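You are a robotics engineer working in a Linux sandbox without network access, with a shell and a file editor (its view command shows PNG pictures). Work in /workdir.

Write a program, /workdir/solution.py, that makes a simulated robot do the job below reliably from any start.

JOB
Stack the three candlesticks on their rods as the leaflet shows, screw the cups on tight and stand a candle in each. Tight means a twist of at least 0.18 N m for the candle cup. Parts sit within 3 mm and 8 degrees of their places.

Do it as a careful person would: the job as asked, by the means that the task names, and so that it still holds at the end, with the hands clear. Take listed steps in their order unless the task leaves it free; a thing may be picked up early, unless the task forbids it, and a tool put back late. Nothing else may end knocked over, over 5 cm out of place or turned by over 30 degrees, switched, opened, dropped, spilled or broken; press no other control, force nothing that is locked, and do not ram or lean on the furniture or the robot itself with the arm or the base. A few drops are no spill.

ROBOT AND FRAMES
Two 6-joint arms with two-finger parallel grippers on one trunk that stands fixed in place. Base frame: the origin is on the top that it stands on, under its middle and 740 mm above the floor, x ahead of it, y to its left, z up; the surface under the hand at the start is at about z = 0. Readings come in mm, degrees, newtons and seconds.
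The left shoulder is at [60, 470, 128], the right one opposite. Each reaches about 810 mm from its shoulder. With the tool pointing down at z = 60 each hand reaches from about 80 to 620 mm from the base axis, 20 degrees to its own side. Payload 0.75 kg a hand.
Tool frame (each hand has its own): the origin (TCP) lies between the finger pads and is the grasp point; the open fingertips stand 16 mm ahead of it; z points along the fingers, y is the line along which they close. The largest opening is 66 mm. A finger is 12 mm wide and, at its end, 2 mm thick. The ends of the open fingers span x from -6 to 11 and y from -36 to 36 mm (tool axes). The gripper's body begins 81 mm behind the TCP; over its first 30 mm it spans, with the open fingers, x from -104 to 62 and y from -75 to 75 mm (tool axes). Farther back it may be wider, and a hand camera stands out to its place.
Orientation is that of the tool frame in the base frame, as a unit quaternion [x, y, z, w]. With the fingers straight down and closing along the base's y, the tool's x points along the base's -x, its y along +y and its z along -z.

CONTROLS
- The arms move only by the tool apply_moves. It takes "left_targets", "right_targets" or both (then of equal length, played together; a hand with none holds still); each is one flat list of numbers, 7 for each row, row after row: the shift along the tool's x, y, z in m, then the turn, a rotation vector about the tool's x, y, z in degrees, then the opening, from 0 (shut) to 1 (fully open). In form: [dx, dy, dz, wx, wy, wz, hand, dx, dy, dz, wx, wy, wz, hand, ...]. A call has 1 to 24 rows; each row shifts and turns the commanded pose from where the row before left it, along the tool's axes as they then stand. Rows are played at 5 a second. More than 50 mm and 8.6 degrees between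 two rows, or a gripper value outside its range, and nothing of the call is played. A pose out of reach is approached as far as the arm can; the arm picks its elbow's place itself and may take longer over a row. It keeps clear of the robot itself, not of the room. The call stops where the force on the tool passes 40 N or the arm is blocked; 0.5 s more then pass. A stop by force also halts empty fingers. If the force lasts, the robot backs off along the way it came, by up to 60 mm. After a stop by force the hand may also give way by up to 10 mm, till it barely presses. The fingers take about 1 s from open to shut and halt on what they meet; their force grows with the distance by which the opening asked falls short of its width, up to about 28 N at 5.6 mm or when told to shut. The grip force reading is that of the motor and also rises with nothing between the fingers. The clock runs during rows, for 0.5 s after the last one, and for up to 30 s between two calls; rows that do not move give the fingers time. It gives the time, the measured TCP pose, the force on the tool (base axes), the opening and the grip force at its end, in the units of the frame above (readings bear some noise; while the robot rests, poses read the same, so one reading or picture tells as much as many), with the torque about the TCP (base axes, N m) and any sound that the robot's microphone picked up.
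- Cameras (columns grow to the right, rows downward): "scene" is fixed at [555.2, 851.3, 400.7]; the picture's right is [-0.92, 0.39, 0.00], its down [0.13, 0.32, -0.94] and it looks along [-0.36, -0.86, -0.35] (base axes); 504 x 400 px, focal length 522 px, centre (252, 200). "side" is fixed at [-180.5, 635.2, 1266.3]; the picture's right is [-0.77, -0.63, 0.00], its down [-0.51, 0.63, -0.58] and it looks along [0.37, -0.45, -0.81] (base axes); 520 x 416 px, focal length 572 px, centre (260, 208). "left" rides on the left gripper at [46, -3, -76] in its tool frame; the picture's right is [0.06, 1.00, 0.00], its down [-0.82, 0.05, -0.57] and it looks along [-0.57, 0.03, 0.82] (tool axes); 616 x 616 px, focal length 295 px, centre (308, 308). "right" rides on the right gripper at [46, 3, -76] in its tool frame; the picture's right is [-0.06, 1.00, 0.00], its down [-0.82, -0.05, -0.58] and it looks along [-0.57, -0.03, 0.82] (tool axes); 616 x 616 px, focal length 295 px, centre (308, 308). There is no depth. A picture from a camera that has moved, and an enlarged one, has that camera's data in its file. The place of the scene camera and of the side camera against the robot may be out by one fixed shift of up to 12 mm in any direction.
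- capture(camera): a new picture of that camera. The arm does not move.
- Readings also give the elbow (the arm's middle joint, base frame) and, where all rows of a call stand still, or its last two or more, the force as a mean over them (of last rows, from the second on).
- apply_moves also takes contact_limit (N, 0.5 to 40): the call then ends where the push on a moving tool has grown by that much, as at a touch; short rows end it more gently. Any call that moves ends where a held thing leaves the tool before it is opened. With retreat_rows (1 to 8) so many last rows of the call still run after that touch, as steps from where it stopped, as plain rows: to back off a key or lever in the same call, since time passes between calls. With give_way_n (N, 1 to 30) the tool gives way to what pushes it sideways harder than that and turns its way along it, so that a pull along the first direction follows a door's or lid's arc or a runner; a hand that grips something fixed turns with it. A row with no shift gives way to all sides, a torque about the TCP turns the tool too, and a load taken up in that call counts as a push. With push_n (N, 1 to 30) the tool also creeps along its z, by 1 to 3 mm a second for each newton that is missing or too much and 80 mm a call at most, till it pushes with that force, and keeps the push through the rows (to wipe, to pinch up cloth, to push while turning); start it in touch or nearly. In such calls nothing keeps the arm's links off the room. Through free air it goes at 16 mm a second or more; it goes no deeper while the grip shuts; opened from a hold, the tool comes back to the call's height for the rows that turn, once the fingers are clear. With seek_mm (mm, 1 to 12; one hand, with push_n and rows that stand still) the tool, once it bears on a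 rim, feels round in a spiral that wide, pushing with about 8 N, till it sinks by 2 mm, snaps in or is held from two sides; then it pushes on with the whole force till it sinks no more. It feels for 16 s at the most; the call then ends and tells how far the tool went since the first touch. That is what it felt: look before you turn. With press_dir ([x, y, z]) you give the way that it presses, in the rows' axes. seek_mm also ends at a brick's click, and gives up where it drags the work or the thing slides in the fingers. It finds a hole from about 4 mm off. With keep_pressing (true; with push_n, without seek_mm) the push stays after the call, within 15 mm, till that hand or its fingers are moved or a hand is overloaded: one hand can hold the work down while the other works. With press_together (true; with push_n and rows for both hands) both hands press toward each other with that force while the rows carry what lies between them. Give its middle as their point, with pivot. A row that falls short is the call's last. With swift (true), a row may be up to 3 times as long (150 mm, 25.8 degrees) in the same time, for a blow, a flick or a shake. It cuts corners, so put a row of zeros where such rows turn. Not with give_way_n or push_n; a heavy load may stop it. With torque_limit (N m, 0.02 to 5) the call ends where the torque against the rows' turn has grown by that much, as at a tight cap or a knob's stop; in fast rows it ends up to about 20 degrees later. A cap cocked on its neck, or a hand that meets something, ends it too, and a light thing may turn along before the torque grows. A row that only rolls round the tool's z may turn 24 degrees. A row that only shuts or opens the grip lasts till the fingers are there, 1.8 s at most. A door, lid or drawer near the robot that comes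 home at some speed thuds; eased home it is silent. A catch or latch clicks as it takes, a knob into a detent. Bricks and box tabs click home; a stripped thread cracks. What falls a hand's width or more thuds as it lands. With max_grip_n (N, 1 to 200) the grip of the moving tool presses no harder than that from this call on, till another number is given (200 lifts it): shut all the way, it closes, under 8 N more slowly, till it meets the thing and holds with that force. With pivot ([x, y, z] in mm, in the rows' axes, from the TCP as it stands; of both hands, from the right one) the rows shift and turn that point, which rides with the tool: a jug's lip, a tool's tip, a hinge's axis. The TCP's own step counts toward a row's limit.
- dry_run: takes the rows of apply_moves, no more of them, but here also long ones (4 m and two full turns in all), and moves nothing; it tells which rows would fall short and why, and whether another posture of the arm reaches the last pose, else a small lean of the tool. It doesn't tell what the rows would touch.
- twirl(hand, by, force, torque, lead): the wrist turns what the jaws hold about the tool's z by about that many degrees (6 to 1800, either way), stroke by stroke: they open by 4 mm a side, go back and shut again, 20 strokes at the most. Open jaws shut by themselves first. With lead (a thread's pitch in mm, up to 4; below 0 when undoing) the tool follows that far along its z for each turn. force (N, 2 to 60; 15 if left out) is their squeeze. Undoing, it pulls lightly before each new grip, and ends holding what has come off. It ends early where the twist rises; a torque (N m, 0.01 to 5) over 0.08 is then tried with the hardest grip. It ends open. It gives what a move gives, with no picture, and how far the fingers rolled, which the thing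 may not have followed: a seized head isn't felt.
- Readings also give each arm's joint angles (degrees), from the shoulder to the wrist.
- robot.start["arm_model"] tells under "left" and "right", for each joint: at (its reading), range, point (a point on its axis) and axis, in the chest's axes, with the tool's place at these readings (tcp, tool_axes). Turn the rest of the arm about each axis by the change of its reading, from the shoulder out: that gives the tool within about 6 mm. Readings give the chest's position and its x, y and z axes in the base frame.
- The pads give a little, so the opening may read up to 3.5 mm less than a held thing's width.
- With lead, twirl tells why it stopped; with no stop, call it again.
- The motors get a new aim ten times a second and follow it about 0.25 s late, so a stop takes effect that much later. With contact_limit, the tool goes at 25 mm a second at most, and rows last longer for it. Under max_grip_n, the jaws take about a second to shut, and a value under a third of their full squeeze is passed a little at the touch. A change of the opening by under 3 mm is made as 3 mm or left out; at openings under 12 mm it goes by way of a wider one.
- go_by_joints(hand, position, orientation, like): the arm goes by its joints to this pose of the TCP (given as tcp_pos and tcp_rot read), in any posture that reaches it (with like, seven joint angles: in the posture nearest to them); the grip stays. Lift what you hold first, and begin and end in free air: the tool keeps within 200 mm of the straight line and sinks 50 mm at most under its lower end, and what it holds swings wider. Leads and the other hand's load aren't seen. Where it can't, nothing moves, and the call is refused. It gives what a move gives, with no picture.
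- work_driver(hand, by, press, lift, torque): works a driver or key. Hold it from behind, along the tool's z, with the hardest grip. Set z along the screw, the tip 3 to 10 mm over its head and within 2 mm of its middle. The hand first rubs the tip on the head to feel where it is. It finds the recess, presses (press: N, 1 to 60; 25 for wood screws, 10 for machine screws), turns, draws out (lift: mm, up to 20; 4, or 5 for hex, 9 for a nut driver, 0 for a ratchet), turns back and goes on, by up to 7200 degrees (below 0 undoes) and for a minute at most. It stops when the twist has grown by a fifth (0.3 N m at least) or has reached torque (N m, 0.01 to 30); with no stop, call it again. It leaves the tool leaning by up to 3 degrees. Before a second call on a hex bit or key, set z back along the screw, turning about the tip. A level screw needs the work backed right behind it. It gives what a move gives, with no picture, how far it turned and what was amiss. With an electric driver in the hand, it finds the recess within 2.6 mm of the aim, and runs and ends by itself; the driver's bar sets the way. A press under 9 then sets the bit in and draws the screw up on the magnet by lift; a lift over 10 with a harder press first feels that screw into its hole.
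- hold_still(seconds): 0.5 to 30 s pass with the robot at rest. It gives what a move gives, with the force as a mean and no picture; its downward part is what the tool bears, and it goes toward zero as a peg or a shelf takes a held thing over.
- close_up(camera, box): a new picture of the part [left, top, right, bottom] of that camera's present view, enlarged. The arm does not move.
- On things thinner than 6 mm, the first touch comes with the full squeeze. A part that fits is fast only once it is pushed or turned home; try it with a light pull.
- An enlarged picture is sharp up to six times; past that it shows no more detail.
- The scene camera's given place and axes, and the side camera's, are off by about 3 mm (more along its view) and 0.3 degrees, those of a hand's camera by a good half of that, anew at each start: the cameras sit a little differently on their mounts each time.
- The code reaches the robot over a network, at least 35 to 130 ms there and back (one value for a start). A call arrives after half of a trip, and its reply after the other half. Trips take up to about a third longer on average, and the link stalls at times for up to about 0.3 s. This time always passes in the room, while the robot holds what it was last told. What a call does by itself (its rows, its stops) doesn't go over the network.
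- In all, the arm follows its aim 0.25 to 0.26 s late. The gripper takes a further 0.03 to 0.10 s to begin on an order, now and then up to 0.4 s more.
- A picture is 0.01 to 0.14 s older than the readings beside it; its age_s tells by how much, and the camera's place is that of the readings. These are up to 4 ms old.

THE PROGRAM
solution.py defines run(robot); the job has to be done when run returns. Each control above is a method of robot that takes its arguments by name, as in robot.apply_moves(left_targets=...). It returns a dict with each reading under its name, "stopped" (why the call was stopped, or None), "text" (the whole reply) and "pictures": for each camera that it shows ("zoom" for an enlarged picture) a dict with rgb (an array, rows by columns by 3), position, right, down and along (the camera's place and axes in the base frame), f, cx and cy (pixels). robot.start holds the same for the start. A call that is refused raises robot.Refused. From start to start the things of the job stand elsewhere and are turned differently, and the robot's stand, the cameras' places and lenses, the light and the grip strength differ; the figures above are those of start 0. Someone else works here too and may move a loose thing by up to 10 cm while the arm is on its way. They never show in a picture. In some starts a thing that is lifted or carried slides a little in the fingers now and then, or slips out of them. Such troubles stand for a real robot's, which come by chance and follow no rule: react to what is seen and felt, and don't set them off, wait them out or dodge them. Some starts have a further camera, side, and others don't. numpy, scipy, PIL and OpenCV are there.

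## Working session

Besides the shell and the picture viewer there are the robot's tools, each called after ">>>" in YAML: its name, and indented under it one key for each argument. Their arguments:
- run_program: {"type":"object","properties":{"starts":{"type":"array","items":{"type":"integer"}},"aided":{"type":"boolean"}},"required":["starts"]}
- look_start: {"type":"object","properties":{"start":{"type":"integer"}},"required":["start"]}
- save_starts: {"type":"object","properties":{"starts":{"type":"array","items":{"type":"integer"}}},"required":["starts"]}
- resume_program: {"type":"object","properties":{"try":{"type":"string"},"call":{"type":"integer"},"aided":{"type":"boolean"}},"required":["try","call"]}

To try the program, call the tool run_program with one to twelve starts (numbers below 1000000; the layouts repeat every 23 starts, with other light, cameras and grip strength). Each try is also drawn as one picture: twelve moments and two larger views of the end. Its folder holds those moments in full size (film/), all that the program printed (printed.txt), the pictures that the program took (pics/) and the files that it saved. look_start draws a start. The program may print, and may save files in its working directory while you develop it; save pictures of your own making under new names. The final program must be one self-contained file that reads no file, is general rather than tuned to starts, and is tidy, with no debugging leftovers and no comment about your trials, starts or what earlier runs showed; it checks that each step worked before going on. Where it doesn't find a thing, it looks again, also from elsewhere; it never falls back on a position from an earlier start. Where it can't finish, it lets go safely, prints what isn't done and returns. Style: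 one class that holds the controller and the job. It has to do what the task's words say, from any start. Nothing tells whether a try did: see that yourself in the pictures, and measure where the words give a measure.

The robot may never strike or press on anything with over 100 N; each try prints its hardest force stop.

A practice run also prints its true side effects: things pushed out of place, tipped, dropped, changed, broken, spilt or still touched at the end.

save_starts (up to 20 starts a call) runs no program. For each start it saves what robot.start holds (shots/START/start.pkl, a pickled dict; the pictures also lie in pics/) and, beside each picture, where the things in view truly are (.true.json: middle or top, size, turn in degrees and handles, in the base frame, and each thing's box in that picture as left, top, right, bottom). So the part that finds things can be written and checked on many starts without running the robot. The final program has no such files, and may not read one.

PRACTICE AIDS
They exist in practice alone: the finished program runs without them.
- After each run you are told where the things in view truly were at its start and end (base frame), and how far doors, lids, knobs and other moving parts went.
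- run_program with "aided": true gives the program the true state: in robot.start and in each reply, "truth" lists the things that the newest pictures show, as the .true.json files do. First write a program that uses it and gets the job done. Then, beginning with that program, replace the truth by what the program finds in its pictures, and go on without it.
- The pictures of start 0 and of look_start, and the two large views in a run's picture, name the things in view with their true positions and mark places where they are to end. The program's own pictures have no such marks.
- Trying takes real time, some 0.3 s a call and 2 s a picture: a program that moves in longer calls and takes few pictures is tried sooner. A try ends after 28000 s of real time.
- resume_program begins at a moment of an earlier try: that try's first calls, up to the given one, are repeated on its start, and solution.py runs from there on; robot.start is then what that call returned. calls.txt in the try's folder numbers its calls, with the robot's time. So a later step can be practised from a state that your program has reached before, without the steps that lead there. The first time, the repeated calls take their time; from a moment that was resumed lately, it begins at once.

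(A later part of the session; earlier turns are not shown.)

```bash
cd /workdir; cat src/45_map.py src/50_plan.py
```

```text
    # ---- The map of the table ------------------------------------------------------------

    def mosaic(self, views, height):
        """Brightness, warmth and redness in plan view, as most of the views see them."""
        flats = [self.flatten(self.register(v), self.tint(v), height) for v in views]
        stack = np.sort([np.where(seen[..., None], tint, np.inf) for tint, seen in flats], 0)
        count = sum(1 * seen for _, seen in flats)[..., None]
        median = np.take_along_axis(stack, np.minimum(count // 2, len(views) - 1)[None], 0)[0]
        return np.moveaxis(np.where(count > 0, median, np.nan), -1, 0)

    @staticmethod
    def rectangle(likeness, size, top, span=90):
        """The prism of that size whose rim stands out best in a plan view, and by how much."""
        likeness = np.nan_to_num(np.clip(likeness, -1, 1)).astype(np.float32)
        inner = np.round(np.array(size) / PLAN_CELL).astype(int)
        boxes = np.array([inner - 10, inner, inner + 10])
        areas = np.diff(boxes.prod(1))

        def best_at(yaw):
            warp = cv2.getRotationMatrix2D((PLAN_SHAPE[1] / 2, PLAN_SHAPE[0] / 2), yaw, 1)
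            warp[:, 2] += 320 - np.array(PLAN_SHAPE[::-1]) / 2
            turned = cv2.warpAffine(likeness, warp, (640, 640))
            core, inside, whole = (cv2.boxFilter(turned, -1, box, normalize=False) for box in boxes)
            contrast = (inside - core) / areas[0] - (whole - inside) / areas[1]
            _, score, _, cell = cv2.minMaxLoc(contrast)
            cell = cv2.invertAffineTransform(warp) @ np.append(cell - (1 - inner % 2) / 2, 1)
            return score / 2, yaw, cell * PLAN_CELL + PLAN_CORNER

        rough = max(map(best_at, np.arange(-span, span, 3.0) - 90), key=lambda fit: fit[0])[1]
        score, yaw, centre = max(map(best_at, rough + np.arange(-2, 2.1, 0.4)), key=lambda fit: fit[0])
        return prism(centre, top, size=size, yaw=np.radians(yaw)), score

    def map_plank(self, views):
        """Finds the plank, and from it about where the rods are."""
        _, warm, red = self.mosaic(views, PLANK_TOP)
        likeness = np.minimum((red - 0.028) / 0.015, (warm + 0.15) / 0.03)
        plank, score = self.rectangle(likeness, PLANK_SIZE, PLANK_TOP)
        if score < 0.4:
            return False
        along = turn(2, plank[6])[:, 0]
        if not self.rods:
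            self.rods = [Record(stack=[], top=PLANK_TOP) for _ in ROD_TIPS]
        elif along @ (self.rods[2].tip - self.rods[0].tip) < 0:
            along = -along
        for i, rod in enumerate(self.rods):
            rod.tip = np.append(plank[:2], ROD_TIPS[i]) + along * (i - 1) * ROD_SPACING
        self.plank = plank
        return True

    def map_table(self, views):
        """Finds the mat, the rack, the leaflet and whatever else stands behind the mat."""
        bright, warm, red = self.mosaic(views, MAT_TOP / 2)
        brown = np.minimum((red + 0.022) / 0.012, (warm + 0.17) / 0.03)
        self.mat = self.rectangle(brown, MAT_SIZE, MAT_TOP, 30)[0]
        away = turn(2, self.mat[6])[:2, 1]
        behind = (self.cells - self.mat[:2]) @ away - MAT_SIZE[1] / 2
        paper = np.where((behind > -30) & (behind < 130), (-0.2 - warm) / 0.04, 0)
        paper = cv2.morphologyEx(np.nan_to_num(paper), cv2.MORPH_CLOSE, np.ones((1, 17)))
        foot = self.rectangle(paper, (LEAFLET_WIDTH, 60), 0, 30)[0]
        leaflet = prism(foot[:2] + turn(2, foot[6])[:2, 1] * 120, LEAFLET_TOP, 0,
                        (LEAFLET_WIDTH, 300), foot[6], LEAFLET_SLOPE)
        odd = (behind > 50) & ((warm < -0.22) | (bright < -0.3) | (red > 0.04))
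        odd = cv2.morphologyEx(np.uint8(odd), cv2.MORPH_OPEN, np.ones((11, 11)))[::8, ::8] > 0
        others = [prism(cell, 220, 18) for cell in self.cells[::8, ::8][odd]
                  if distances(np.append(cell, 0), leaflet)[0] > 40]
        bright, warm, red = self.mosaic(views, RACK_TOP)
        pale = np.minimum.reduce([(-0.02 - red) / 0.012, (bright - 0.08) / 0.08, (warm + 0.1) / 0.03])
        rack = self.rectangle(pale, RACK_SIZE, RACK_TOP)[0]
        bases = [prism(shoulder, top, radius) for shoulder in SHOULDER.values()
                 for top, radius in ((22, 105), (85, 68), (165, 55))]
        post = [prism((0, 0), 50, 60), prism((0, 0), 900, 32)]
        wall = prism(self.mat[:2] + turn(2, self.mat[6])[:2, 0] * (MAT_SIZE[0] / 2 + WALL_GAP + 200),
                     2000, size=(400, 2000), yaw=self.mat[6])
        self.fixtures = [leaflet, rack, wall, *others, *bases, *post]

    def floor(self, point):
        """The height of the mat or the table under a point."""
        return MAT_TOP if distances(point * [1, 1, 0], self.mat)[0] < 0 else 0.0

    def bulk(self, part):
        """A loose part as an obstacle."""
        top = part.centre[2] + self.resting_height(part.kind, -part.axis)
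        lean = np.hypot(*part.axis[:2])
        length = max(2 * HALF[part.kind] * lean - RADIUS[part.kind], 0)
        return prism(part.centre, top + 6 * (part.kind == "candle") * part.axis[2], RADIUS[part.kind],
                     (length, 0), np.arctan2(part.axis[1], part.axis[0]))

    @staticmethod
    def plank_under(tips):
        along = tips[2] - tips[0]
        return prism(tips[1], PLANK_TOP, size=PLANK_SIZE, yaw=np.arctan2(along[1], along[0]))

    def move_rod(self, rod, point):
        rod.tip = np.append(point[:2], rod.tip[2])
        self.plank = self.plank_under([rod.tip for rod in self.rods])

    def obstacles(self, *spared):
        """All that stands on the table, the plank first, but for the spared parts and rods."""
        prisms = [self.plank.copy(), *self.fixtures]
        prisms += [self.bulk(part) for part in self.parts if not any(part is s for s in spared)]
        for rod in self.rods:
            if any(rod is s for s in spared):
                prisms[0][2] -= 16
                continue
            prisms.append(prism(rod.tip, rod.tip[2], 4))
            prisms += [self.bulk(Record(kind=part.kind, centre=self.on_axis(rod, part.height), axis=UP))
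                       for part in rod.stack]
        return np.array(prisms)

    @staticmethod
    def on_axis(rod, height):
        return np.append(rod.tip[:2], height)

    def plausible(self, part):
        """Whether a part that was seen rests on something, and is none that is already known."""
        lowest = part.centre[2] - self.resting_height(part.kind, part.axis)
        supports = np.array([self.plank, self.fixtures[1]])
        below = distances(part.centre * [1, 1, 0], supports) < 10
        return (-7 < lowest < supports[below, 2].max(initial=MAT_TOP) + 7
                and distances(part.centre, self.obstacles()[1:]).min() > 6)

    # ---- Keeping clear of things ---------------------------------------------------------

    @staticmethod
    def finger_balls(gap):
        right = FINGER + [0, gap / 2, 0, 0]
        return np.vstack([right, right * [1, -1, 1, 1]])

    @staticmethod
    def load_balls(load):
        radius, half = RADIUS[load.kind], HALF[load.kind]
        size = min(radius, half)
        offsets = np.vstack([ring(6) * (radius - size), np.linspace(-UP, UP, 5) * (half - size)])
        return np.c_[load.centre + offsets @ frame(load.axis).T, np.full(len(offsets), size)]

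    def clearance(self, hand, q, gap, prisms, load=None):
        """For each posture, how far the arm keeps from the prisms, and how far from the ground."""
        balls = np.vstack([self.finger_balls(gap), BODY, *([self.load_balls(load)] if load else [])])
        position, rotation = self.pose(hand, q)
        elbow = self.links(hand, q)[0][:, None]
        wrist = (position - rotation[..., 2] * TOOL)[:, None]
        points = np.hstack([position[:, None] + balls[:, :3] @ np.swapaxes(rotation, 1, 2),
                            wrist + (elbow - wrist) * np.array([[0.15], [0.3], [0.5], [0.7]])])
        radii = np.r_[balls[:, 3], [36] * 4]
        keep_out = prism(SHOULDER[hand] + [42, 0, 0], 78, 60, (0, 57))
        near = np.vstack([prisms[distances(position, prisms).min(0) < 330], keep_out])
        free = (distances(points, near).min(-1) - radii).min(1)
        ground = np.minimum(distances(points, self.mat)[..., 0], points[..., 2]) - radii
        return free, (ground - 4 * (radii > 10)).min(1)

    def raised(self, hand, q, rise):
        """A posture with the wrist higher up, drawn in as far as its reach needs."""
        _, wrist, _, rotation = self.links(hand, q)
        offset = wrist + UP * rise - SHOULDER[hand]
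        farthest = np.sqrt(max(max(585, np.linalg.norm(wrist - SHOULDER[hand])) ** 2 - offset[2] ** 2, 1))
        offset[:2] *= min(1, farthest / np.hypot(*offset[:2]))
        q = self.angles(hand, SHOULDER[hand] + offset + rotation[:, 2] * TOOL, rotation)
        return np.clip(q, LOW[hand], HIGH[hand])

    def route(self, hand, goal):
        """The corners of a short joint path to a posture that keeps clear of everything."""
        arm, start, prisms = self.arms[hand], self.arms[hand].aim, self.obstacles()
        best, rises = None, (0, 40, 90, 150, 230)
        for up, down in sorted(product(rises, rises), key=sum):
            corners = [start, self.raised(hand, start, up), self.raised(hand, goal, down), goal]
            path = np.vstack([start, self.paced(hand, corners, 0.45, ease=False)])
            gap = self.finger_gap(hand)
            free = np.minimum(*self.clearance(hand, path, gap, prisms, arm.load))
            run = np.r_[0, np.cumsum(self.step_sizes(hand, path))] * 12
            need = np.minimum(np.minimum(free[0] + run, free[-1] + run[-1] - run), 32) - 2
            lack = (need - free).max()
            if best is None or lack < best[0] - 1:
                best = lack, corners[1:]
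            if lack <= 0:
                break
        return best[1]

    def travel(self, hand, goal):
        """Takes a hand to a posture, with the other one out of its way."""
        for other, arm in self.arms.items():
            if other != hand and not arm.parked:
                self.park(other)
        self.go(hand, goal)

    def go(self, hand, goal):
        self.arms[hand].trim = np.zeros(3)
        for _ in range(3):
            if not self.drive(hand, self.route(hand, goal)):
                return
            self.recover(hand)
        raise RuntimeError(f"the {hand} arm is blocked")

    def recover(self, hand):
        """After a stop: rises a little, makes the command known again and checks on the load."""
        self.set_gap(hand, self.arms[hand].gap)
        position, rotation = self.tool(hand)
        self.line(hand, position + UP * 20, rotation)
        self.sync(hand)
        self.check_load(hand)

    def check_load(self, hand):
        arm = self.arms[hand]
        if arm.load and not self.holds(hand, arm.load.kind):
            kind, arm.load = arm.load.kind, None
            self.lose(kind, self.tool(hand)[0], f"slipped out of the {hand} hand")

    def lose(self, kind, point, how):
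        """Notes where a part was last known to be, and breaks off what was being done with it."""
        self.lost.append((kind, point))
        raise RuntimeError(f"a {kind} {how}")

    def lookout(self, hand, x, y, z, heading, lean):
        side = SIDE[hand]
        return self.solve(hand, np.array([x, y * side, z], float), facing_down(heading * side, lean))[0]

    def park(self, hand):
        self.go(hand, self.lookout(hand, *PARKING))
        self.arms[hand].parked = True

    # ---- Choosing how to hold things -----------------------------------------------------

    @staticmethod
    def hold(kind, tilt):
        """A part's pose in the tool's axes, when held at that tilt."""
        height, reach = GRIP[kind]
        axis = facing_down(0, tilt)[2]
        pad = np.array([0 if kind == "cup" else PAD_X, 0, reach])
        return Record(kind=kind, axis=axis, centre=pad - axis * height)

    @staticmethod
    def opening(kind):
        return min(2 * RADIUS[kind] + (22 if kind == "cup" else 14), FULL_GAP)

    @staticmethod
    def way_out(rotation):
        """The steepest direction in which open fingers can leave a part."""
        return unit(UP - rotation[..., 1] * rotation[..., 2:, 1])

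    @staticmethod
    def carrying(load, centre, axis, like):
        """The tool pose, turned least from `like`, that puts a load at a pose."""
        rotation = swing(like @ load.axis, axis) @ like
        return centre - rotation @ load.centre, rotation

    def ways(self, hand, load, centre, axis, rise, prisms):
        """The ways round in which a hand can bring a load to a pose from above, best first."""
        rotation = frame(axis) @ turn(2, np.radians(np.arange(0, 360, 7.5))) @ frame(load.axis).T
        position = centre - rotation @ load.centre
        above = position + self.way_out(rotation) * rise
        q, usable = self.solve(hand, np.stack([position, above]), np.stack([rotation, rotation]))
        kept = np.nonzero(usable.all(0) & (rotation[:, 2, 2] < -0.3))[0]
        if not len(kept):
            return []
        q, gap = q[:, kept], self.opening(load.kind)
        free, ground = (values.reshape(2, -1).min(0)
                        for values in self.clearance(hand, q.reshape(-1, 6), gap, prisms))
        spare = np.minimum(q - LOW[hand], HIGH[hand] - q).min((0, 2))
        cost = (40 * np.exp(-free / 6) + 4 * np.exp(-free / 25) + 3 * np.exp(-ground)
                + 3 * np.exp(-spare / 0.1) + q[0, :, 3] ** 2 + 0.25 * q[0, :, 5] ** 2
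                + 3 * rotation[kept, 2, 1] ** 2
                + sum(12 * np.exp(-((q[0] - way.q) ** 2).sum(1) / 0.15)
                      for way in self.shunned if way.hand == hand))
        return [Record(hand=hand, position=position[kept[i]], rotation=rotation[kept[i]],
                       q=q[0, i], above=q[1, i], cost=cost[i])
                for i in np.argsort(cost) if cost[i] < 120]

    def choose(self, ways, task):
        """The best of the ways; it is noted, to be shunned if a setback follows."""
        if not ways:
            raise RuntimeError(f"there is no way to {task}")
        self.chosen = ways[:1]
        return ways[0]

    def costs(self, kind, centre, axis, rise, prisms, tilts=TILTS):
        """The cost of holding a part at a pose, for each hand and tilt that can."""
        options = {(hand, tilt): self.ways(hand, self.hold(kind, tilt), centre, axis, rise, prisms)
                   for hand in SIDE for tilt in tilts}
        return {key: ways[0].cost for key, ways in options.items() if ways}

    def seat(self, kind, rod):
        """A part's centre on a rod: where it comes to rest, and where it is about to go on."""
        rest = rod.top + HALF[kind] - CUP_DEPTH * (kind == "candle")
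        entry = max(rod.top, rod.tip[2]) + HALF[kind]
        return self.on_axis(rod, rest), self.on_axis(rod, entry)

    def fitting_ways(self, hand, load, rod):
        """The ways round in which a hand can put a load on a rod."""
        rest, entry = self.seat(load.kind, rod)
        lowest = self.on_axis(rod, max(rest[2], self.lowest_release(load, rod)))
        return self.ways(hand, load, lowest, UP, entry[2] - lowest[2] + 16, self.obstacles(rod))

    @staticmethod
    def lowest_release(load, rod):
        """The height of a load's centre at which the rod's tip nears the palm."""
        return rod.tip[2] - (PALM - 7 + load.centre[2]) / max(-load.axis[2], 0.5)

    def fitting_costs(self, kind, rod):
        """The cost of putting a part on a rod, for each hand and tilt that can."""
        tilts = {"cup": (0,), "candle": (0, 10, 20, 30, 40, 50, 60)}.get(kind, (0, 10, 20, 30))
        options = {(hand, tilt): self.fitting_ways(hand, self.hold(kind, tilt), rod)
                   for hand in SIDE for tilt in tilts}
        return {(hand, tilt): ways[0].cost + ((tilt - 17) / 14) ** 2
                for (hand, tilt), ways in options.items() if ways}

    def picking_costs(self, part):
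        return self.costs(part.kind, part.centre, part.axis, HOVER, self.obstacles(part))

    @staticmethod
    def cheapest(first, second):
        """The least cost of one hold that does for two poses, and that hold."""
        return min(((first[key] + second[key], key) for key in first if key in second),
                   default=(1000, None))

    def free_spots(self, part, prisms):
        """Roomy, level places within easy reach of both hands, or else of one."""
        cells = self.cells[::4, ::4].reshape(-1, 2)
        cells = np.c_[cells, np.zeros(len(cells))][(abs(cells - [310, 0]) < [200, 420]).all(1)]
        room = distances(cells, prisms).min(1)
        edge = abs(distances(cells, self.mat + [0, 0, 900, 0, 0, 0, 0, 0])[:, 0])
        beyond = []
        for hand, side in SIDE.items():
            x, y, _ = (cells - SHOULDER[hand]).T
            beyond.append(np.maximum.reduce([np.hypot(x, y) - 570, -side * y * 0.33 - x, 0 * x]))
        size = max(RADIUS[part.kind], HALF[part.kind] * (part.axis[2] < 0.7))
        left, spots = (room > size + 16) & (edge > size + 5), []
        for shares in [(1, 1)] * 6 + [(1, 0.1), (0.1, 1)] * 3:
            worth = np.where(left, np.minimum(room, 85) - np.dot(shares, beyond), -np.inf)
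            if left.any():
                spots.append(cells[worth.argmax()])
                left &= np.linalg.norm(cells - spots[-1], axis=1) > 40
        return [spot + UP * self.floor(spot) for spot in spots]

    def relay(self, part, picking, fitting):
        """Where and how best to set a part down on its way: cost, hold, centre and axis."""
        kind, prisms, options = part.kind, self.obstacles(part), []
        spots = self.free_spots(part, prisms)
        for axes in ([UP], ring(8)):
            for spot, axis in product(spots, axes):
                centre = spot + UP * self.resting_height(kind, axis)
                there = self.costs(kind, centre, axis, HOVER, prisms)
                cost, key = self.cheapest(picking, there)
                slanted = [c + 20 for (_, tilt), c in there.items() if 35 < abs(tilt) < 55]
                onward = min([self.cheapest(there, fitting)[0], *(slanted if axis[2] < 0.5 else [])])
                options.append((cost + onward, key, centre, axis))
            if options and (part.axis[2] > 0.7 or min(option[0] for option in options) < 60):
                break
        return min(options, key=lambda option: option[0], default=(1000, None, None, None))

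    def next_move(self, kind, rods):
        """The part to take and its rod, by the pairing that is easiest as a whole."""
        parts = [part for part in self.parts if part.kind == kind]
        picking = [self.picking_costs(part) for part in parts]
        fitting = [self.fitting_costs(kind, rod) for rod in rods]
        table = np.array([[min(self.cheapest(a, b)[0], 25 + min(a.values(), default=200)) + 30 * part.misses
                           for b in fitting] for a, part in zip(picking, parts)])
        i, j = min(zip(*linear_sum_assignment(table)), key=lambda pair: table[pair])
        return parts[i], rods[j], picking[i], fitting[j]
```

```bash
cd /workdir; cat src/55_find.py src/70_job.py src/90_run.py
```

```text
    # ---- Finding things ------------------------------------------------------------------

    def vantages(self, point, height, hands=SIDE):
        """Postures that show a point from close by, each next one from a new side."""
        options = []
        for hand, tilt in product(hands, (0, 20, 35)):
            load = self.hold("disc", tilt)
            ways = self.ways(hand, load, point + UP * height, UP, 0, self.obstacles())
            options += [way for way in ways if way.cost < 9]
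        chosen = []
        for way in options:
            way.eye = way.position + way.rotation @ self.arms[way.hand].eye
        while options and len(chosen) < 3:
            chosen.append(min(options, key=lambda way: way.cost + sum(
                20 * np.exp(-np.linalg.norm(way.eye - other.eye) / 35) for other in chosen)))
        return chosen

    def sight_rod(self, hand, rod, reach):
        fit = self.inspect(hand, "rod", rod.tip, [UP], reach, 0.25, upright=True, scales=(1,))
        return fit if fit and abs(fit.centre[2] - rod.tip[2]) < 12 else None

    def measure_rods(self):
        """Sights the rods' tips from several sides, and calibrates the arms on them too."""
        groups = [Record(kind="rod", centre=rod.tip, axis=UP, sightings=[]) for rod in self.rods]
        for hand, (rod, group) in product(SIDE, zip(self.rods, groups)):
            for way in self.vantages(rod.tip, 45, [hand]):
                self.travel(hand, way.q)
                group.sightings += filter(None, [self.sight_rod(hand, rod, 9)])
        groups = [group for group in groups if len(group.sightings) > 1]
        self.adjust(self.groups + groups)
        for rod, group in product(self.rods, groups):
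            if np.linalg.norm(group.centre - rod.tip) < 20:
                self.move_rod(rod, group.centre)
        self.rods_known = len(groups) == len(self.rods)

    def adopt(self, sighting):
        """Takes a part that was seen into the list of loose parts."""
        part = Record(kind=sighting.kind, misses=0)
        self.note(part, sighting)
        self.parts.append(part)
        return part

    def note(self, part, sighting):
        """Takes over a part's pose, as upright or as lying level if it nearly is."""
        part.centre, part.axis = sighting.centre.copy(), sighting.axis
        if part.axis[2] > np.cos(np.radians(4)):
            part.axis = UP
        elif abs(part.axis[2]) < np.sin(np.radians(3)):
            part.axis = unit(part.axis * [1, 1, 0])
        part.centre[2] = max(part.centre[2], self.resting_height(part.kind, part.axis) - 2)

    def forget(self, part):
        self.parts = [other for other in self.parts if other is not part]

    def missing(self, kind):
        """How many parts of a kind are unaccounted for; one that keeps failing may be a false one."""
        known = [part for part in self.parts if part.misses < 2]
        known += [part for rod in self.rods for part in rod.stack]
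        return COUNT[kind] - sum(part.kind == kind for part in known)

    def survey(self):
        """Looks the table over, calibrates the arms and finds the parts and the rods."""
        views, sightings, self.parts, self.groups = [], [], [], []
        for hand in SIDE:
            self.sync(hand)
            self.park(hand)
        for hand in SIDE:
            first = []
            for lookout in LOOKOUTS[-1::-3]:
                self.travel(hand, self.lookout(hand, *lookout))
                first.append(self.capture(hand))
            self.calibrate_camera(hand, first)
            for lookout in LOOKOUTS:
                self.travel(hand, self.lookout(hand, *lookout))
                views.append(self.capture(hand))
                sightings += self.spot(views[-1], COUNT)
        groups = self.calibrate_arms(sightings)
        self.map_table(views)
        if not self.map_plank(views):
            self.find_rods()
        for group in groups:
            if group.support > 0.25 and self.missing(group.kind) > 0 and self.plausible(group):
                self.groups.append(group)
                self.adopt(group)
        self.measure_rods()
        for part, group in zip(self.parts, self.groups):
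            self.note(part, group)
        for group in groups:
            if self.missing(group.kind) > 0 and self.plausible(group):
                self.search([group.kind], group.centre, everywhere=False)
        self.search(COUNT)

    def fresh_lookouts(self):
        """Postures near the lookouts, a new choice each time, that keep clear of everything."""
        for hand, lookout in product(SIDE, LOOKOUTS):
            shifted = lookout + self.random.uniform(-1, 1, 5) * [25, 25, 0, 25, 0] - [0, 0, 25, 0, 0]
            goal = self.lookout(hand, *shifted)
            for _ in range(5):
                if self.clearance(hand, goal[None], FULL_GAP, self.obstacles())[0][0] > 25:
                    yield hand, goal
                    break
                goal = self.raised(hand, goal, 30)

    def look_from(self, hand, goal):
        self.arms[hand].gap = FULL_GAP
        self.travel(hand, goal)
        return self.capture(hand)

    def search(self, kinds, near=None, everywhere=True):
        """Looks for missing parts, first near a point and then from all the lookouts."""
        postures = [(way.hand, way.q) for height in (120, 190) if near is not None
                    for way in self.vantages(near * [1, 1, 0], height)[:2 + everywhere]]
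        for hand, goal in chain(postures, self.fresh_lookouts() if everywhere else []):
            kinds = [kind for kind in kinds if self.missing(kind) > 0]
            if not kinds:
                return
            prisms = self.obstacles()

            def unexplained(point):
                on_plank = distances(point * [1, 1, 0], self.plank)[0] < 5
                return distances(point, prisms).min() > 0 and (on_plank or not 45 < point[2] < 70)

            for fit in self.spot(self.look_from(hand, goal), kinds, unexplained, (MAT_TOP, PLANK_TOP)):
                if fit.score > 0.28 and self.missing(fit.kind) > 0 and self.plausible(fit):
                    self.adopt(fit)

    def sight_rods(self):
        """Looks at the top of each rod that has no candle on it; tells whether all were seen."""
        for rod in self.rods:
            if rod.stack and rod.stack[-1].kind == "candle":
                continue
            for way in self.vantages(self.on_axis(rod, max(rod.top, rod.tip[2])), 60):
                self.travel(way.hand, way.q)
                if self.find_top(way.hand, rod) is not None:
                    break
            else:
                return False
        return True

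    def find_rods(self):
        """Finds the rods anew, and if they are not near their old places, the plank first."""
        if not self.rods or not self.sight_rods():
            views = [self.look_from(hand, goal) for hand, goal in self.fresh_lookouts()]
            if not self.map_plank(views) or not self.sight_rods():
                raise RuntimeError("the plank with its rods was not found")
        self.rods_known = True

    # ---- The job -------------------------------------------------------------------------

    def move_one(self, kind, rods):
        """Takes one part of a kind to one of the rods, or to a spot on the way there."""
        if not any(part.kind == kind and part.misses not in (2, 5) for part in self.parts):
            self.search([kind])
        if not any(part.kind == kind for part in self.parts):
            raise RuntimeError(f"no loose {kind} was found")
        part, rod, picking, fitting = self.next_move(kind, rods)
        cost, key = self.cheapest(picking, fitting)
        spot = None
        if cost > 25:
            relay_cost, relay_key, *relay_spot = self.relay(part, picking, fitting)
            if relay_cost + 10 < cost:
                key, spot = relay_key, relay_spot
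        part.misses += 1
        if key is None:
            raise RuntimeError(f"a {kind} is out of reach")
        hand, tilt = key
        self.pick(hand, part, tilt)
        if spot:
            self.set_down(hand, *spot)
        elif kind == "cup":
            self.screw_on(hand, rod)
        else:
            self.put_on(hand, rod)
        self.chosen, self.shunned = [], self.shunned if spot else []

    def regroup(self):
        """After a setback: frees the hands and finds what is no longer where it was."""
        self.free_hands()
        if not self.rods_known:
            self.find_rods()
        while self.lost:
            kind, point = self.lost.pop()
            self.search([kind], point)

    def free_hands(self):
        for hand, arm in self.arms.items():
            if arm.load:
                self.put_aside(hand)

    def persist(self, action, tries):
        """Repeats an action, through setbacks, until it has nothing left to do."""
        for _ in range(tries):
            try:
                if not action():
                    return True
            except RuntimeError as setback:
                print(f"Setback: {setback}.")
            except self.robot.Refused as refusal:
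                print(f"Setback: {refusal}")
                for hand in SIDE:
                    self.sync(hand)
            self.chosen, self.shunned = [], self.shunned + self.chosen
        return False

    def open_places(self, kind, numbers):
        return [self.rods[i] for i in numbers if all(part.kind != kind for part in self.rods[i].stack)]

    def advance(self, kind, numbers):
        """Works on a step of the leaflet; tells whether there was anything left to do."""
        rods = self.open_places(kind, numbers)
        if rods:
            self.regroup()
            outer = [rod for rod in rods if rod is not self.rods[1]]
            self.move_one(kind, outer if outer and kind == "candle" else rods)
        return bool(rods)

    def build(self):
        """Does the whole job, or as much of it as can be done in order."""
        steps = list(STEPS)
        if self.persist(self.survey, 2):
            self.persist(self.draw_plank, 2)
            while steps and self.persist(partial(self.advance, *steps[0]), 6 + 4 * len(steps[0][1])):
                steps.pop(0)
        self.persist(self.free_hands, 3)
        for hand in SIDE:
            self.persist(partial(self.park, hand), 2)
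        for kind, numbers in steps:
            count = len(self.open_places(kind, numbers) if self.rods else numbers)
            print(f"Not done: {count} of {len(numbers)} in the step '{kind}'.")


def run(robot):
    cv2.setNumThreads(1)
    CandlestickBuilder(robot).build()
```

```bash
cd /workdir; cat src/60_handle.py
```

```text
    # ---- Picking up and setting down -----------------------------------------------------

    def holds(self, hand, kind):
        return -8 < self.finger_gap(hand) - 2 * RADIUS[kind] < 4

    def close_in(self, hand, position, rotation, heights, tolerance=0.0):
        """Comes down toward a pose in free air, each step correcting what the last left over.

        From the third step on it ends as soon as the tool is in line within the tolerance.
        """
        arm, out = self.arms[hand], self.way_out(rotation)
        for number, height in enumerate(heights):
            if self.line(hand, position + out * height, rotation):
                self.recover(hand)
                raise RuntimeError(f"the {hand} hand met something")
            miss = self.tool(hand)[0] - position - out * height
            if number >= 2 and np.hypot(miss[0], miss[1]) < tolerance:
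                return
            if np.linalg.norm(miss) > 0.4:
                arm.trim = arm.trim - np.clip(0.75 * miss, -3, 3)

    def withdraw(self, hand, rise):
        """Lifts the hand straight off what is between its fingers."""
        arm = self.arms[hand]
        position, rotation = self.pose(hand, arm.aim)
        position = np.append((position - arm.trim)[:2], self.tool(hand)[0][2])
        if self.line(hand, position + self.way_out(rotation) * rise, rotation):
            self.recover(hand)

    def look_again(self, hand, part):
        """Measures a loose part anew; it is forgotten if it is gone."""
        axes = np.vstack([part.axis, self.postures(part.kind)])
        fit = (self.inspect(hand, part.kind, part.centre, cone(part.axis, 9, 7), 10, 0.3, 0.1)
               or self.inspect(hand, part.kind, part.centre, axes, 22, 0.24, 0.1))
        if not fit:
            self.forget(part)
            self.lose(part.kind, part.centre, "was not where it had been")
        if part.kind in REVERSIBLE and fit.axis[2] < 0.3 and fit.axis @ part.axis < 0:
            fit.axis = -fit.axis
        self.note(part, fit)

    def pick(self, hand, part, tilt):
        """Takes a loose part up."""
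        load, kind = self.hold(part.kind, tilt), part.kind
        for _ in range(3):
            ways = self.ways(hand, load, part.centre, part.axis, HOVER, self.obstacles(part))
            way = self.choose(ways, f"come at a {kind}")
            self.arms[hand].gap = self.opening(kind)
            self.travel(hand, way.above)
            centre, axis = part.centre, part.axis
            self.look_again(hand, part)
            if np.linalg.norm(part.centre - centre) < 7 and angle_between(part.axis, axis) < 8:
                break
        position, rotation = self.carrying(load, part.centre, part.axis, way.rotation)
        self.close_in(hand, position, rotation, (24, 8, 0))
        self.set_gap(hand, 0)
        if not self.holds(hand, kind):
            self.set_gap(hand, self.opening(kind))
            self.withdraw(hand, HOVER)
            self.look_again(hand, part)
            raise RuntimeError(f"the fingers missed a {kind}")
        position, rotation = self.tool(hand)
        load.centre = (part.centre - position) @ rotation * [1, 0, 1]
        self.arms[hand].load = load
        self.forget(part)
        self.withdraw(hand, HOVER)
        self.measure_load(hand)

    def measure_load(self, hand):
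        """Looks at how the load sits in the fingers."""
        load = self.arms[hand].load
        position, rotation = self.tool(hand)
        centre, axis = position + rotation @ load.centre, rotation @ load.axis
        axes = [rotation @ turn(1, np.radians(lean)) @ load.axis for lean in range(-24, 25, 6)]
        fit = self.inspect(hand, load.kind, centre, axes, 7, scales=(0.96, 1, 1.04))
        if fit:
            load.centre = (fit.centre - fit.view.tcp) @ fit.view.tool
            load.axis = fit.axis @ fit.view.tool * np.sign(fit.axis @ axis)
        self.check_load(hand)

    def let_go(self, hand):
        arm = self.arms[hand]
        self.set_gap(hand, self.opening(arm.load.kind))
        arm.load = None

    def set_down(self, hand, centre, axis):
        """Puts the load down on a free spot."""
        load = self.arms[hand].load
        way = self.choose(self.ways(hand, load, centre, axis, HOVER / 2, self.obstacles()),
                          f"set a {load.kind} down")
        self.travel(hand, way.above)
        self.measure_load(hand)
        position, rotation = self.carrying(load, centre, axis, way.rotation)
        self.close_in(hand, position, rotation, (12, 5))
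        self.line(hand, position - UP * 1.5, rotation, 0.15)
        self.let_go(hand)
        part = self.adopt(Record(kind=load.kind, centre=centre, axis=axis))
        self.withdraw(hand, HOVER)
        self.look_again(hand, part)

    def put_aside(self, hand):
        """Frees a hand by setting its load down on any free spot that it can."""
        load, prisms = self.arms[hand].load, self.obstacles()
        spots = self.free_spots(Record(kind=load.kind, axis=ring(1)[0]), prisms)
        for axis, spot in product([UP, *ring(8)], spots):
            centre = spot + UP * self.resting_height(load.kind, axis)
            if self.ways(hand, load, centre, axis, HOVER / 2, prisms):
                return self.set_down(hand, centre, axis)
        self.let_go(hand)
        self.lose(load.kind, self.tool(hand)[0], "could not be set down")

    # ---- Bringing the rods within reach --------------------------------------------------

    def shortfall(self, tips):
        """By how much in all the hands, pointing straight down, fall short of the rods' tips."""
        lacks = []
        for hand, side in SIDE.items():
            offsets = tips + UP * (TOOL + 55) - SHOULDER[hand]
            waist = self.solve(hand, tips + UP * 20, facing_down(0))[0][:, 0] * -side
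            beyond = (waist - np.radians(max(np.abs(WAIST[hand])) - 1.5)) * np.hypot(*offsets.T[:2])
            lacks.append(np.maximum(np.linalg.norm(offsets, axis=1) - 597, beyond))
        return np.maximum(np.min(lacks, 0), 0).sum()

    def plan_drag(self, origin):
        """The rod to draw the plank by, the shift, and where the rods' tips will then be."""
        tips, options = np.array([rod.tip for rod in self.rods]), []
        for number, way, length in product(range(3), ring(24), range(5, 66, 5)):
            moved = tips + way * length
            if number != 1:
                trail = tips[number] + (tips[1] - tips[number]) * 2.4
                along = unit((trail - moved[number]) * [1, 1, 0])
                spacing = abs(np.arange(3) - number)[:, None] * ROD_SPACING
                moved[:, :2] = (moved[number] + along * spacing)[:, :2]
            if (np.linalg.norm(moved[1] - origin[1]) > 42
                    or angle_between(moved[2] - moved[0], origin[2] - origin[0]) > 18):
                continue
            plank = self.plank_under(moved)
            crowding = sum(max(RADIUS[part.kind] + 6 - distances(part.centre * [1, 1, 0], plank)[0], 0)
                           for part in self.parts)
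            cost = 2 * self.shortfall(moved) + 0.2 * np.linalg.norm(moved - tips) + 0.7 * crowding
            options.append((cost, self.rods[number], way * length, moved))
        return min(options, key=lambda option: option[0], default=(0, None, None, tips))[1:]

    def draw_plank(self):
        """Slides the plank a little, by a bare rod, if a cup could not be screwed on where it is."""
        origin = np.array([rod.tip for rod in self.rods])
        for _ in range(3):
            lack = self.shortfall(np.array([rod.tip for rod in self.rods]))
            if lack < 3:
                return
            rod, shift, tips = self.plan_drag(origin)
            if self.shortfall(tips) > lack - 2:
                return
            options = [(way, grip) for hand, tilt in product(SIDE, (0, 10, 20, 30))
                       for grip in [self.hold("rod", tilt)]
                       for way in self.ways(hand, grip, rod.tip, UP, 85, self.obstacles(rod))]
            if not options:
                return
            way, grip = min(options, key=lambda option: option[0].cost
                            - 2 * abs(option[0].rotation[:, 1] @ unit(shift)))
            hand = way.hand
            self.arms[hand].gap = self.opening("rod")
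            self.travel(hand, way.above)
            self.find_top(hand, rod)
            position, rotation = self.carrying(grip, rod.tip, UP, way.rotation)
            self.close_in(hand, position, rotation, (40, 15, 0))
            self.set_gap(hand, 0)
            self.rods_known = False
            for share in (0.5, 1, 1):
                self.line(hand, position + shift * share + UP * 2, rotation, 0.1)
                miss = (self.tool(hand)[0] - position - shift * share) * [1, 1, 0]
                self.arms[hand].trim = self.arms[hand].trim - np.clip(0.7 * miss, -6, 6)
            self.relax(hand, 2)
            self.set_gap(hand, self.opening("rod"))
            self.withdraw(hand, 85)
            for each, tip in zip(self.rods, tips):
                self.move_rod(each, tip)
            self.find_rods()

    # ---- Putting parts on the rods -------------------------------------------------------

    def shows(self, hand, points):
        """Which points, given in tool axes, the camera sees past the load and the fingers."""
        arm, load = self.arms[hand], self.arms[hand].load
        sight = arm.eye + (points[:, None] - arm.eye) * np.linspace(0.1, 1, 40)[:, None]
        along = (sight - load.centre) @ load.axis
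        aside = np.linalg.norm(cross(sight - load.centre, load.axis), axis=-1)
        margin = RADIUS["cup"] - 2 if load.kind == "candle" else 6
        behind = (abs(along) < HALF[load.kind] + 1) & (aside < RADIUS[load.kind] + margin)
        balls = self.finger_balls(2 * RADIUS[load.kind])
        apart = np.linalg.norm(sight[:, :, None] - balls[:, :3], axis=-1) - balls[:, 3]
        return ~behind.any(1) & (apart.min((1, 2)) > 7)

    def peek(self, hand, rod, like):
        """A posture near the way onto a rod from which the camera sees the rod's top."""
        load = self.arms[hand].load
        entry = self.seat(load.kind, rod)[1]
        position, rotation = self.carrying(load, entry, UP, like)
        offsets = np.array(list(product(range(-60, 41, 10), range(-50, 51, 10), range(12, 61, 8))))
        offsets = offsets @ frame(UP, -rotation[:, 0] + rotation[:, 2]).T
        q, usable = self.solve(hand, position + offsets, rotation)
        points = (entry - UP * HALF[load.kind] - position - offsets) @ rotation
        sight = unit((points - self.arms[hand].eye) @ rotation.T)
        cost = np.linalg.norm(offsets, axis=1) + 50 * np.hypot(*sight.T[:2]) / -sight[:, 2]
        options = np.nonzero(usable & self.shows(hand, points))[0]
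        if not len(options):
            return self.solve(hand, position + UP * 14, rotation)[0]
        options = options[np.argsort(cost[options])][:60]
        free = self.clearance(hand, q[options], 2 * RADIUS[load.kind], self.obstacles(), load)[0]
        return q[options[np.argmin(cost[options] + 10 * np.maximum(11 - free, 0))]]

    def find_top(self, hand, rod):
        """Where the top of a rod, or of the cup on it, is seen to be; None if it is not seen."""
        if rod.top > rod.tip[2]:
            fit = self.sight_cup(hand, self.on_axis(rod, rod.top - HALF["cup"]))
            top = fit and fit.centre + UP * HALF["cup"]
        else:
            fit = self.sight_rod(hand, rod, 6) or self.sight_rod(hand, rod, 20)
            ray = fit and fit.centre - fit.view.eye
            top = fit and fit.view.eye + ray * (rod.tip[2] - fit.view.eye[2]) / ray[2]
        if fit:
            self.move_rod(rod, top)
        return top

    def sight_cup(self, hand, centre):
        return (self.inspect(hand, "cup", centre, [UP], 6, 0.26, 0.3, upright=True)
                or self.inspect(hand, "cup", centre, [UP], 20, 0.19, 0.3, upright=True))

    def load_centre(self, hand):
        position, rotation = self.tool(hand)
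        return position + rotation @ self.arms[hand].load.centre

    def lower(self, hand, start, depth, rotation):
        """Lowers the load from a centre, with a light push if it sticks; gives how far it sank."""
        origin, asked, sunk = start - rotation @ self.arms[hand].load.centre, 0.0, 0.0
        while sunk < depth - 1.5:
            further = min(asked + (7 if sunk < 5 else 22), sunk + 22, depth + min(asked - sunk, 9))
            if further < asked + 1:
                break
            asked = further
            if self.line(hand, origin - UP * asked, rotation, 0.17):
                self.recover(hand)
                return 0.0
            sunk = start[2] - self.load_centre(hand)[2]
        if asked > sunk + 4:
            self.relax(hand)
        return start[2] - self.load_centre(hand)[2]

    def line_up(self, hand, rod):
        """Brings the load just over a rod or its cup; gives the centre at entry and the tool's axes."""
        load = self.arms[hand].load
        for _ in range(3):
            way = self.choose(self.fitting_ways(hand, load, rod), f"bring a {load.kind} to its rod")
            self.travel(hand, self.peek(hand, rod, way.rotation))
            self.measure_load(hand)
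            expected, top = rod.tip, self.find_top(hand, rod)
            if top is None:
                self.rods_known = False
                raise RuntimeError("a rod was not where it had been")
            if np.linalg.norm(rod.tip - expected) < 5:
                break
        entry = top + UP * HALF[load.kind]
        position, rotation = self.carrying(load, entry, UP, way.rotation)
        tolerance = 0.4 if load.kind in ("cup", "candle") else 0.7
        self.close_in(hand, position, rotation, (12, 8, 5, 4, 3, 2.5, 2), tolerance)
        return entry, rotation

    def put_on(self, hand, rod):
        """Threads the load onto a rod, or stands it in the rod's cup, and checks that it sits."""
        load = self.arms[hand].load
        rest = self.seat(load.kind, rod)[0][2]
        for _ in range(4):
            entry, rotation = self.line_up(hand, rod)
            depth = entry[2] - max(rest + 0.5, self.lowest_release(load, rod))
            sunk = self.lower(hand, entry, depth, rotation)
            if sunk > min(depth - 3, 9):
                break
            self.withdraw(hand, 15 + max(sunk, 0))
        else:
            raise RuntimeError(f"a {load.kind} would not go on")
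        self.let_go(hand)
        self.withdraw(hand, max(sunk + 22, HOVER))
        self.check_seat(hand, load.kind, rod)

    def check_seat(self, hand, kind, rod):
        """Looks whether a part sits in its place, from elsewhere if need be, and counts it."""
        rest = self.seat(kind, rod)[0]
        rod.stack.append(Record(kind=kind, height=rest[2]))
        top = self.on_axis(rod, max(rod.tip[2], rest[2] + HALF[kind]))
        for way in [None, *self.vantages(top, 40)]:
            if way:
                hand = way.hand
                self.travel(hand, way.q)
            fit = self.inspect(hand, kind, rest, cone(UP, 6, 6), 6, colour=0.05)
            if fit and np.linalg.norm((fit.centre - rest) * [1, 1, 0.8]) < 4.5:
                rod.top = rest[2] + HALF[kind]
                return
        rod.stack.pop()
        self.lose(kind, rest, "did not come to sit in its place")

    # ---- Screwing the cups on ------------------------------------------------------------

    def start_thread(self, hand, rod):
        """Presses the cup lightly onto its rod and turns it, until it is seen to have gone on."""
        load = self.arms[hand].load
        for _ in range(5):
            entry, rotation = self.line_up(hand, rod)
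            self.line(hand, entry - UP * 7 - rotation @ load.centre, rotation, 0.17)
            self.twist(hand, HIGH[hand][5], 0.3, torque_limit=SNUG)
            self.measure_load(hand)
            centre = self.load_centre(hand)
            if centre[2] < entry[2] - THREAD_LEAD_IN / 2:
                self.relax(hand)
                self.let_go(hand)
                return centre
            self.withdraw(hand, 20)
            self.sync(hand)
        raise RuntimeError("a cup would not go on")

    def regrip(self, hand, rod, centre, angle, pad):
        """Turns the open hand back and takes the cup anew; gives where the cup is."""
        self.twist(hand, angle, 0.95)
        fit = self.sight_cup(hand, centre)
        if not fit:
            self.withdraw(hand, HOVER)
            fit = self.sight_cup(hand, centre)
        if not fit:
            self.lose("cup", centre, "came off its rod")
        self.move_rod(rod, fit.centre)
        grip = self.hold("cup", 0)
        grip.centre[0] = pad
        position, rotation = self.carrying(grip, fit.centre, UP, self.tool(hand)[1])
        self.close_in(hand, position, rotation, (1, 0.5, 0, 0, 0), 0.6)
        self.set_gap(hand, 0)
        return fit.centre

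    def stroke(self, hand, by, speed, torque):
        """Turns the cup on and lets go of it; tells whether the twist grew to that torque."""
        self.relax(hand, 5)
        goal = min(self.arms[hand].aim[5] + np.radians(by), HIGH[hand][5])
        stopped = self.twist(hand, goal, speed, torque_limit=torque)
        if stopped and torque > SNUG:
            self.twist(hand, self.arms[hand].aim[5] + np.radians(6), speed, torque_limit=1.0)
        self.relax(hand)
        self.set_gap(hand, self.opening("cup"))
        if stopped:
            self.recover(hand)
        return "torque" in (stopped or "")

    def screw_on(self, hand, rod):
        """Sets the cup on its rod, runs it down to the plate and tightens it."""
        start = centre = self.start_thread(hand, rod)
        torques = list(TIGHT)
        for _ in range(14):
            centre = self.regrip(hand, rod, centre, LOW[hand][5] + 0.05, 0)
            if not self.stroke(hand, 360, 0.4, SNUG):
                continue
            centre = self.regrip(hand, rod, centre, -0.5, PAD_X)
            if centre[2] > start[2] - 2.5:
                self.set_gap(hand, self.opening("cup"))
                continue
            if self.stroke(hand, 45, 0.12, torques[0]):
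                break
            torques = torques[1:] or torques
        else:
            print("Not done: a cup did not come tight.")
        self.withdraw(hand, HOVER)
        self.check_seat(hand, "cup", rod)
```

```bash
cd /workdir; cat exp/dev.py exp/full.py tools/brief.sh tools/build.py tmp/ed.py
```

```text
import pickle,time,os,json,traceback
np.set_printoptions(precision=1,suppress=True,linewidth=220)
VERBOSE=0
class Proxy:
    def __init__(s,robot): s.r=robot; s.n=0; s.start=robot.start; s.Refused=robot.Refused; s.log=None
    def __getattr__(s,name):
        f=getattr(s.r,name)
        def call(**k):
            s.n+=1
            try: r=f(**k)
            except s.Refused as e: s.log('REFUSED',name,str(e)[:200]); raise
            if 'out of reach' in r['text']: s.log('SHORT',[l for l in r['text'].splitlines() if 'out of reach' in l][0][40:200])
            if r.get('stopped'): s.log('STOP',name,r['stopped'].split('; the comm')[0][:200])
            for l in r['text'].splitlines():
                if name in('apply_moves','go_by_joints') and not l.startswith(('left_','right_','chest','clock','stopped')) and 'out of reach' not in l: s.log('TEXT',l[:150])
            return r
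        return call
def harness(robot,ck=None):
    cv2.setNumThreads(1)
    P=Proxy(robot); F=open('log.txt','w',buffering=1); tiles=[]; t0=time.time()
    def log(*a):
        F.write('%d '%P.n+' '.join('%.2f'%x if isinstance(x,(float,np.floating)) else str(x) for x in a)+'\n')
    P.log=log
    if ck:
        B=CandlestickBuilder.__new__(CandlestickBuilder); P.n,d=pickle.load(open(ck,'rb')); B.lost=[]; B.rods_known=True; B.chosen=[]; B.shunned=[]; B.__dict__.update(d); B.robot=P; B.state=robot.start
    else: B=CandlestickBuilder(P)
    B.log=log
    def wrap(name,before=None,after=None):
        f=getattr(B,name,None)
        if f is None: return
        def g(*a,**k):
            if before: before(*a,**k)
            try: r=f(*a,**k)
            except RuntimeError as e:
                if not getattr(e,'told',0): e.told=1; log('SETBACK',name,e)
                raise
            if after: after(r,*a,**k)
            return r
        setattr(B,name,g)
    last={}
    wrap('locate',after=lambda r,*a,**k:last.update(fit=r))
    def insp(r,hand,kind,guess,*a,**k):
        s=last.pop('fit',None)
        if s is None: return log('  inspect',kind,'out of view')
        log('  inspect',kind,'OK' if r else 'REJECTED','sc',s.score,'col',s.colour,'at',s.centre,'d',s.centre-guess,'tilt %.1f'%angle_between(s.axis,UP))
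        v=s.view; size=220; px=B.outline(v,s.kind,s.centre,s.axis,2 if kind=='rod' else 3)[1]; u=(px.min(0)+px.max(0))/2; k=size/2/max(np.abs(px-u).max()*1.3,16)
        im=cv2.resize(cv2.warpAffine(v.rgb,np.array([[2*k,0,size-2*k*(u[0]-.5)-.5],[0,2*k,size-2*k*(u[1]-.5)-.5]]),(2*size,2*size)),(size,size),interpolation=cv2.INTER_AREA)
        for p in (px-u)*k+size/2-.5: cv2.circle(im,tuple(int(x*16) for x in p),10,(0,80,255) if r else (255,0,0),-1,cv2.LINE_AA,4)
        cv2.putText(im,'%d %s %.2f'%(P.n,kind,s.score),(2,12),0,.45,(255,0,255),1,cv2.LINE_AA); os.makedirs('tiles',exist_ok=True); cv2.imwrite('tiles/%04d.jpg'%P.n,im[:,:,::-1])
    wrap('inspect',before=lambda *a,**k:last.pop('fit',0),after=insp)
    def save(*a,**k):
        d={k:v for k,v in vars(B).items() if not callable(v) and k not in('robot','state','groups')}; d['groups']=[]
        pickle.dump((P.n,d),open('ck_%d.pkl'%P.n,'wb'))
    wrap('move_one',before=lambda kind,rods:(save(),log('MOVE',kind,'t=%.0f real=%.0f cpu=%.0f'%(B.state['clock'],time.time()-t0,time.process_time()))))
    wrap('pick',before=lambda h,p,t:log('pick',h,p.kind,p.centre,p.axis,'tilt',t),after=lambda r,h,p,t:log('  gap',B.finger_gap(h)))
    def ml(r,h):
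        l=B.arms[h].load; log('  load',l.centre,'t %.1f y %.1f'%(np.degrees(np.arctan2(-l.axis[0],-l.axis[2])),np.degrees(l.axis[1])))
    wrap('measure_load',after=ml)
    wrap('set_down',before=lambda h,c,a:log('set_down',h,c,a))
    wrap('line_up',after=lambda r,h,rod:log('  lined',r[0],'off',B.load_centre(h)-r[0]))
    wrap('lower',after=lambda r,h,s,d,R,**k:log('  lower',d,'sunk',r,'off',B.load_centre(h)-s,'F',np.array(B.state[h+'_force'])))
    wrap('search',before=lambda kinds,near=None,**k:[q for q in kinds if B.missing(q)>0] and log('search',[q for q in kinds if B.missing(q)>0],near))
    wrap('adopt',after=lambda r,s:log('  adopt',r.kind,r.centre,r.axis,getattr(s,'support',''),[round(float(x.score),2) for x in getattr(s,'sightings',[])] or getattr(s,'score','')))
    wrap('measure_rods',after=lambda r:log('rods',[x.tip for x in B.rods]))
    wrap('plan_drag',after=lambda r,o:(save(),log('DRAG',r[0] and r[0].tip,r[1],r[2][:,:2].ravel())))
    wrap('find_rods',after=lambda r:log('rods',[x.tip for x in B.rods]))
    for n in('lose','find_rods','move_one','put_aside','draw_plank','put_on','screw_on','check_seat','look_again','recover','go','survey'): wrap(n)
    def mp(r,views):
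        st=[]
        for v in views:
            im,c=B.flatten(v,v.rgb,20); im[~c]=np.nan; st.append(im)
        import warnings; warnings.simplefilter('ignore')
        last['plan']=B.planim=np.nan_to_num(np.nanmedian(st,0)).astype(np.uint8)
    def drawmap(*a):
        im=B.__dict__.pop('planim')
        for pr in [*B.obstacles(),B.mat]:
            pr=pr.copy(); pr[2]=999; im[abs(distances(np.dstack([B.cells,0*B.cells[...,0]]),pr)[...,0])<1.3]=(0,0,255)
        cv2.imwrite('map.png',im.transpose(1,0,2)[::-1,::-1,::-1])
    wrap('map_table',after=mp); wrap('survey',after=drawmap)
    def ln(r,h,p,R=None,*a,**k):
        if VERBOSE: log('     line miss',B.tool(h)[0]-p,'trim',B.arms[h].trim,B.arms[h].heading.astype(int),'F',np.array(B.state[h+'_force']))
    wrap('line',after=ln)
    wrap('twist',before=lambda h,*a,**k:last.update(p0=B.tool(h)[0]),after=lambda r,h,a,sp,**k:log('  twist to %.0f'%np.degrees(B.joints(h)[5]),k.get('torque_limit',''),'T',B.state[h+'_wrist_torque'][2],'gap',B.finger_gap(h),'moved',B.tool(h)[0]-last.get('p0',0)))
    B.save=save
    return B
def run(robot):
    B=harness(robot)
    try: B.build()
    except Exception as e: B.log(traceback.format_exc()); print(repr(e))
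    B.log('END t=%.0f cpu=%.0f'%(B.state['clock'],time.process_time())); B.save()
grep -v "line miss" runs/$1/log.txt | cut -c1-150 | grep "lined\|lower\|pick \|set_down\|SOUND\|STOP\|SHORT\|search\|REJ\|MOVE\|SETB\|REFU\|TWIRL" | awk '{printf "%s%s", ($2=="MOVE"?"\n":" |"), $0}' | sed 's/  */ /g; s/real=[0-9]* cpu=[0-9]*//; s/\[ /[/g; s/ \]/]/g; s/ F \[[^]]*\]//g; s/\[0. 0. 1.\]//' | cut -c1-${2:-400}; echo
import glob,sys
parts=sorted(glob.glob('/workdir/src/[0-8]*.py'))
src=''.join(open(p).read() for p in parts)
open('/workdir/tmp/core.py','w').write(src)
if len(sys.argv)>1:
    tail=open('/workdir/src/90_run.py').read() if sys.argv[1]=='final' else '\n\n'+open('/workdir/exp/dev.py').read()+open(sys.argv[1]).read()
    open('/workdir/solution.py','w').write(src+tail)
    compile(src+tail,'solution.py','exec')
print(len(src.splitlines()),'lines')
def sub(f,a,b,n=1):
    f=f if '/' in f else [x for x in __import__('glob').glob('/workdir/src/'+f+'*.py')][0]
    s=open(f).read(); assert s.count(a)>=1,(f,a); open(f,'w').write(s.replace(a,b) if n==0 else s.replace(a,b,n))
def cut(f,a,b,new):
    f=f if '/' in f else [x for x in __import__('glob').glob('/workdir/src/'+f+'*.py')][0]
    s=open(f).read(); i=s.index(a); j=s.index(b,i) if b else len(s); open(f,'w').write(s[:i]+new+s[j:])
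```

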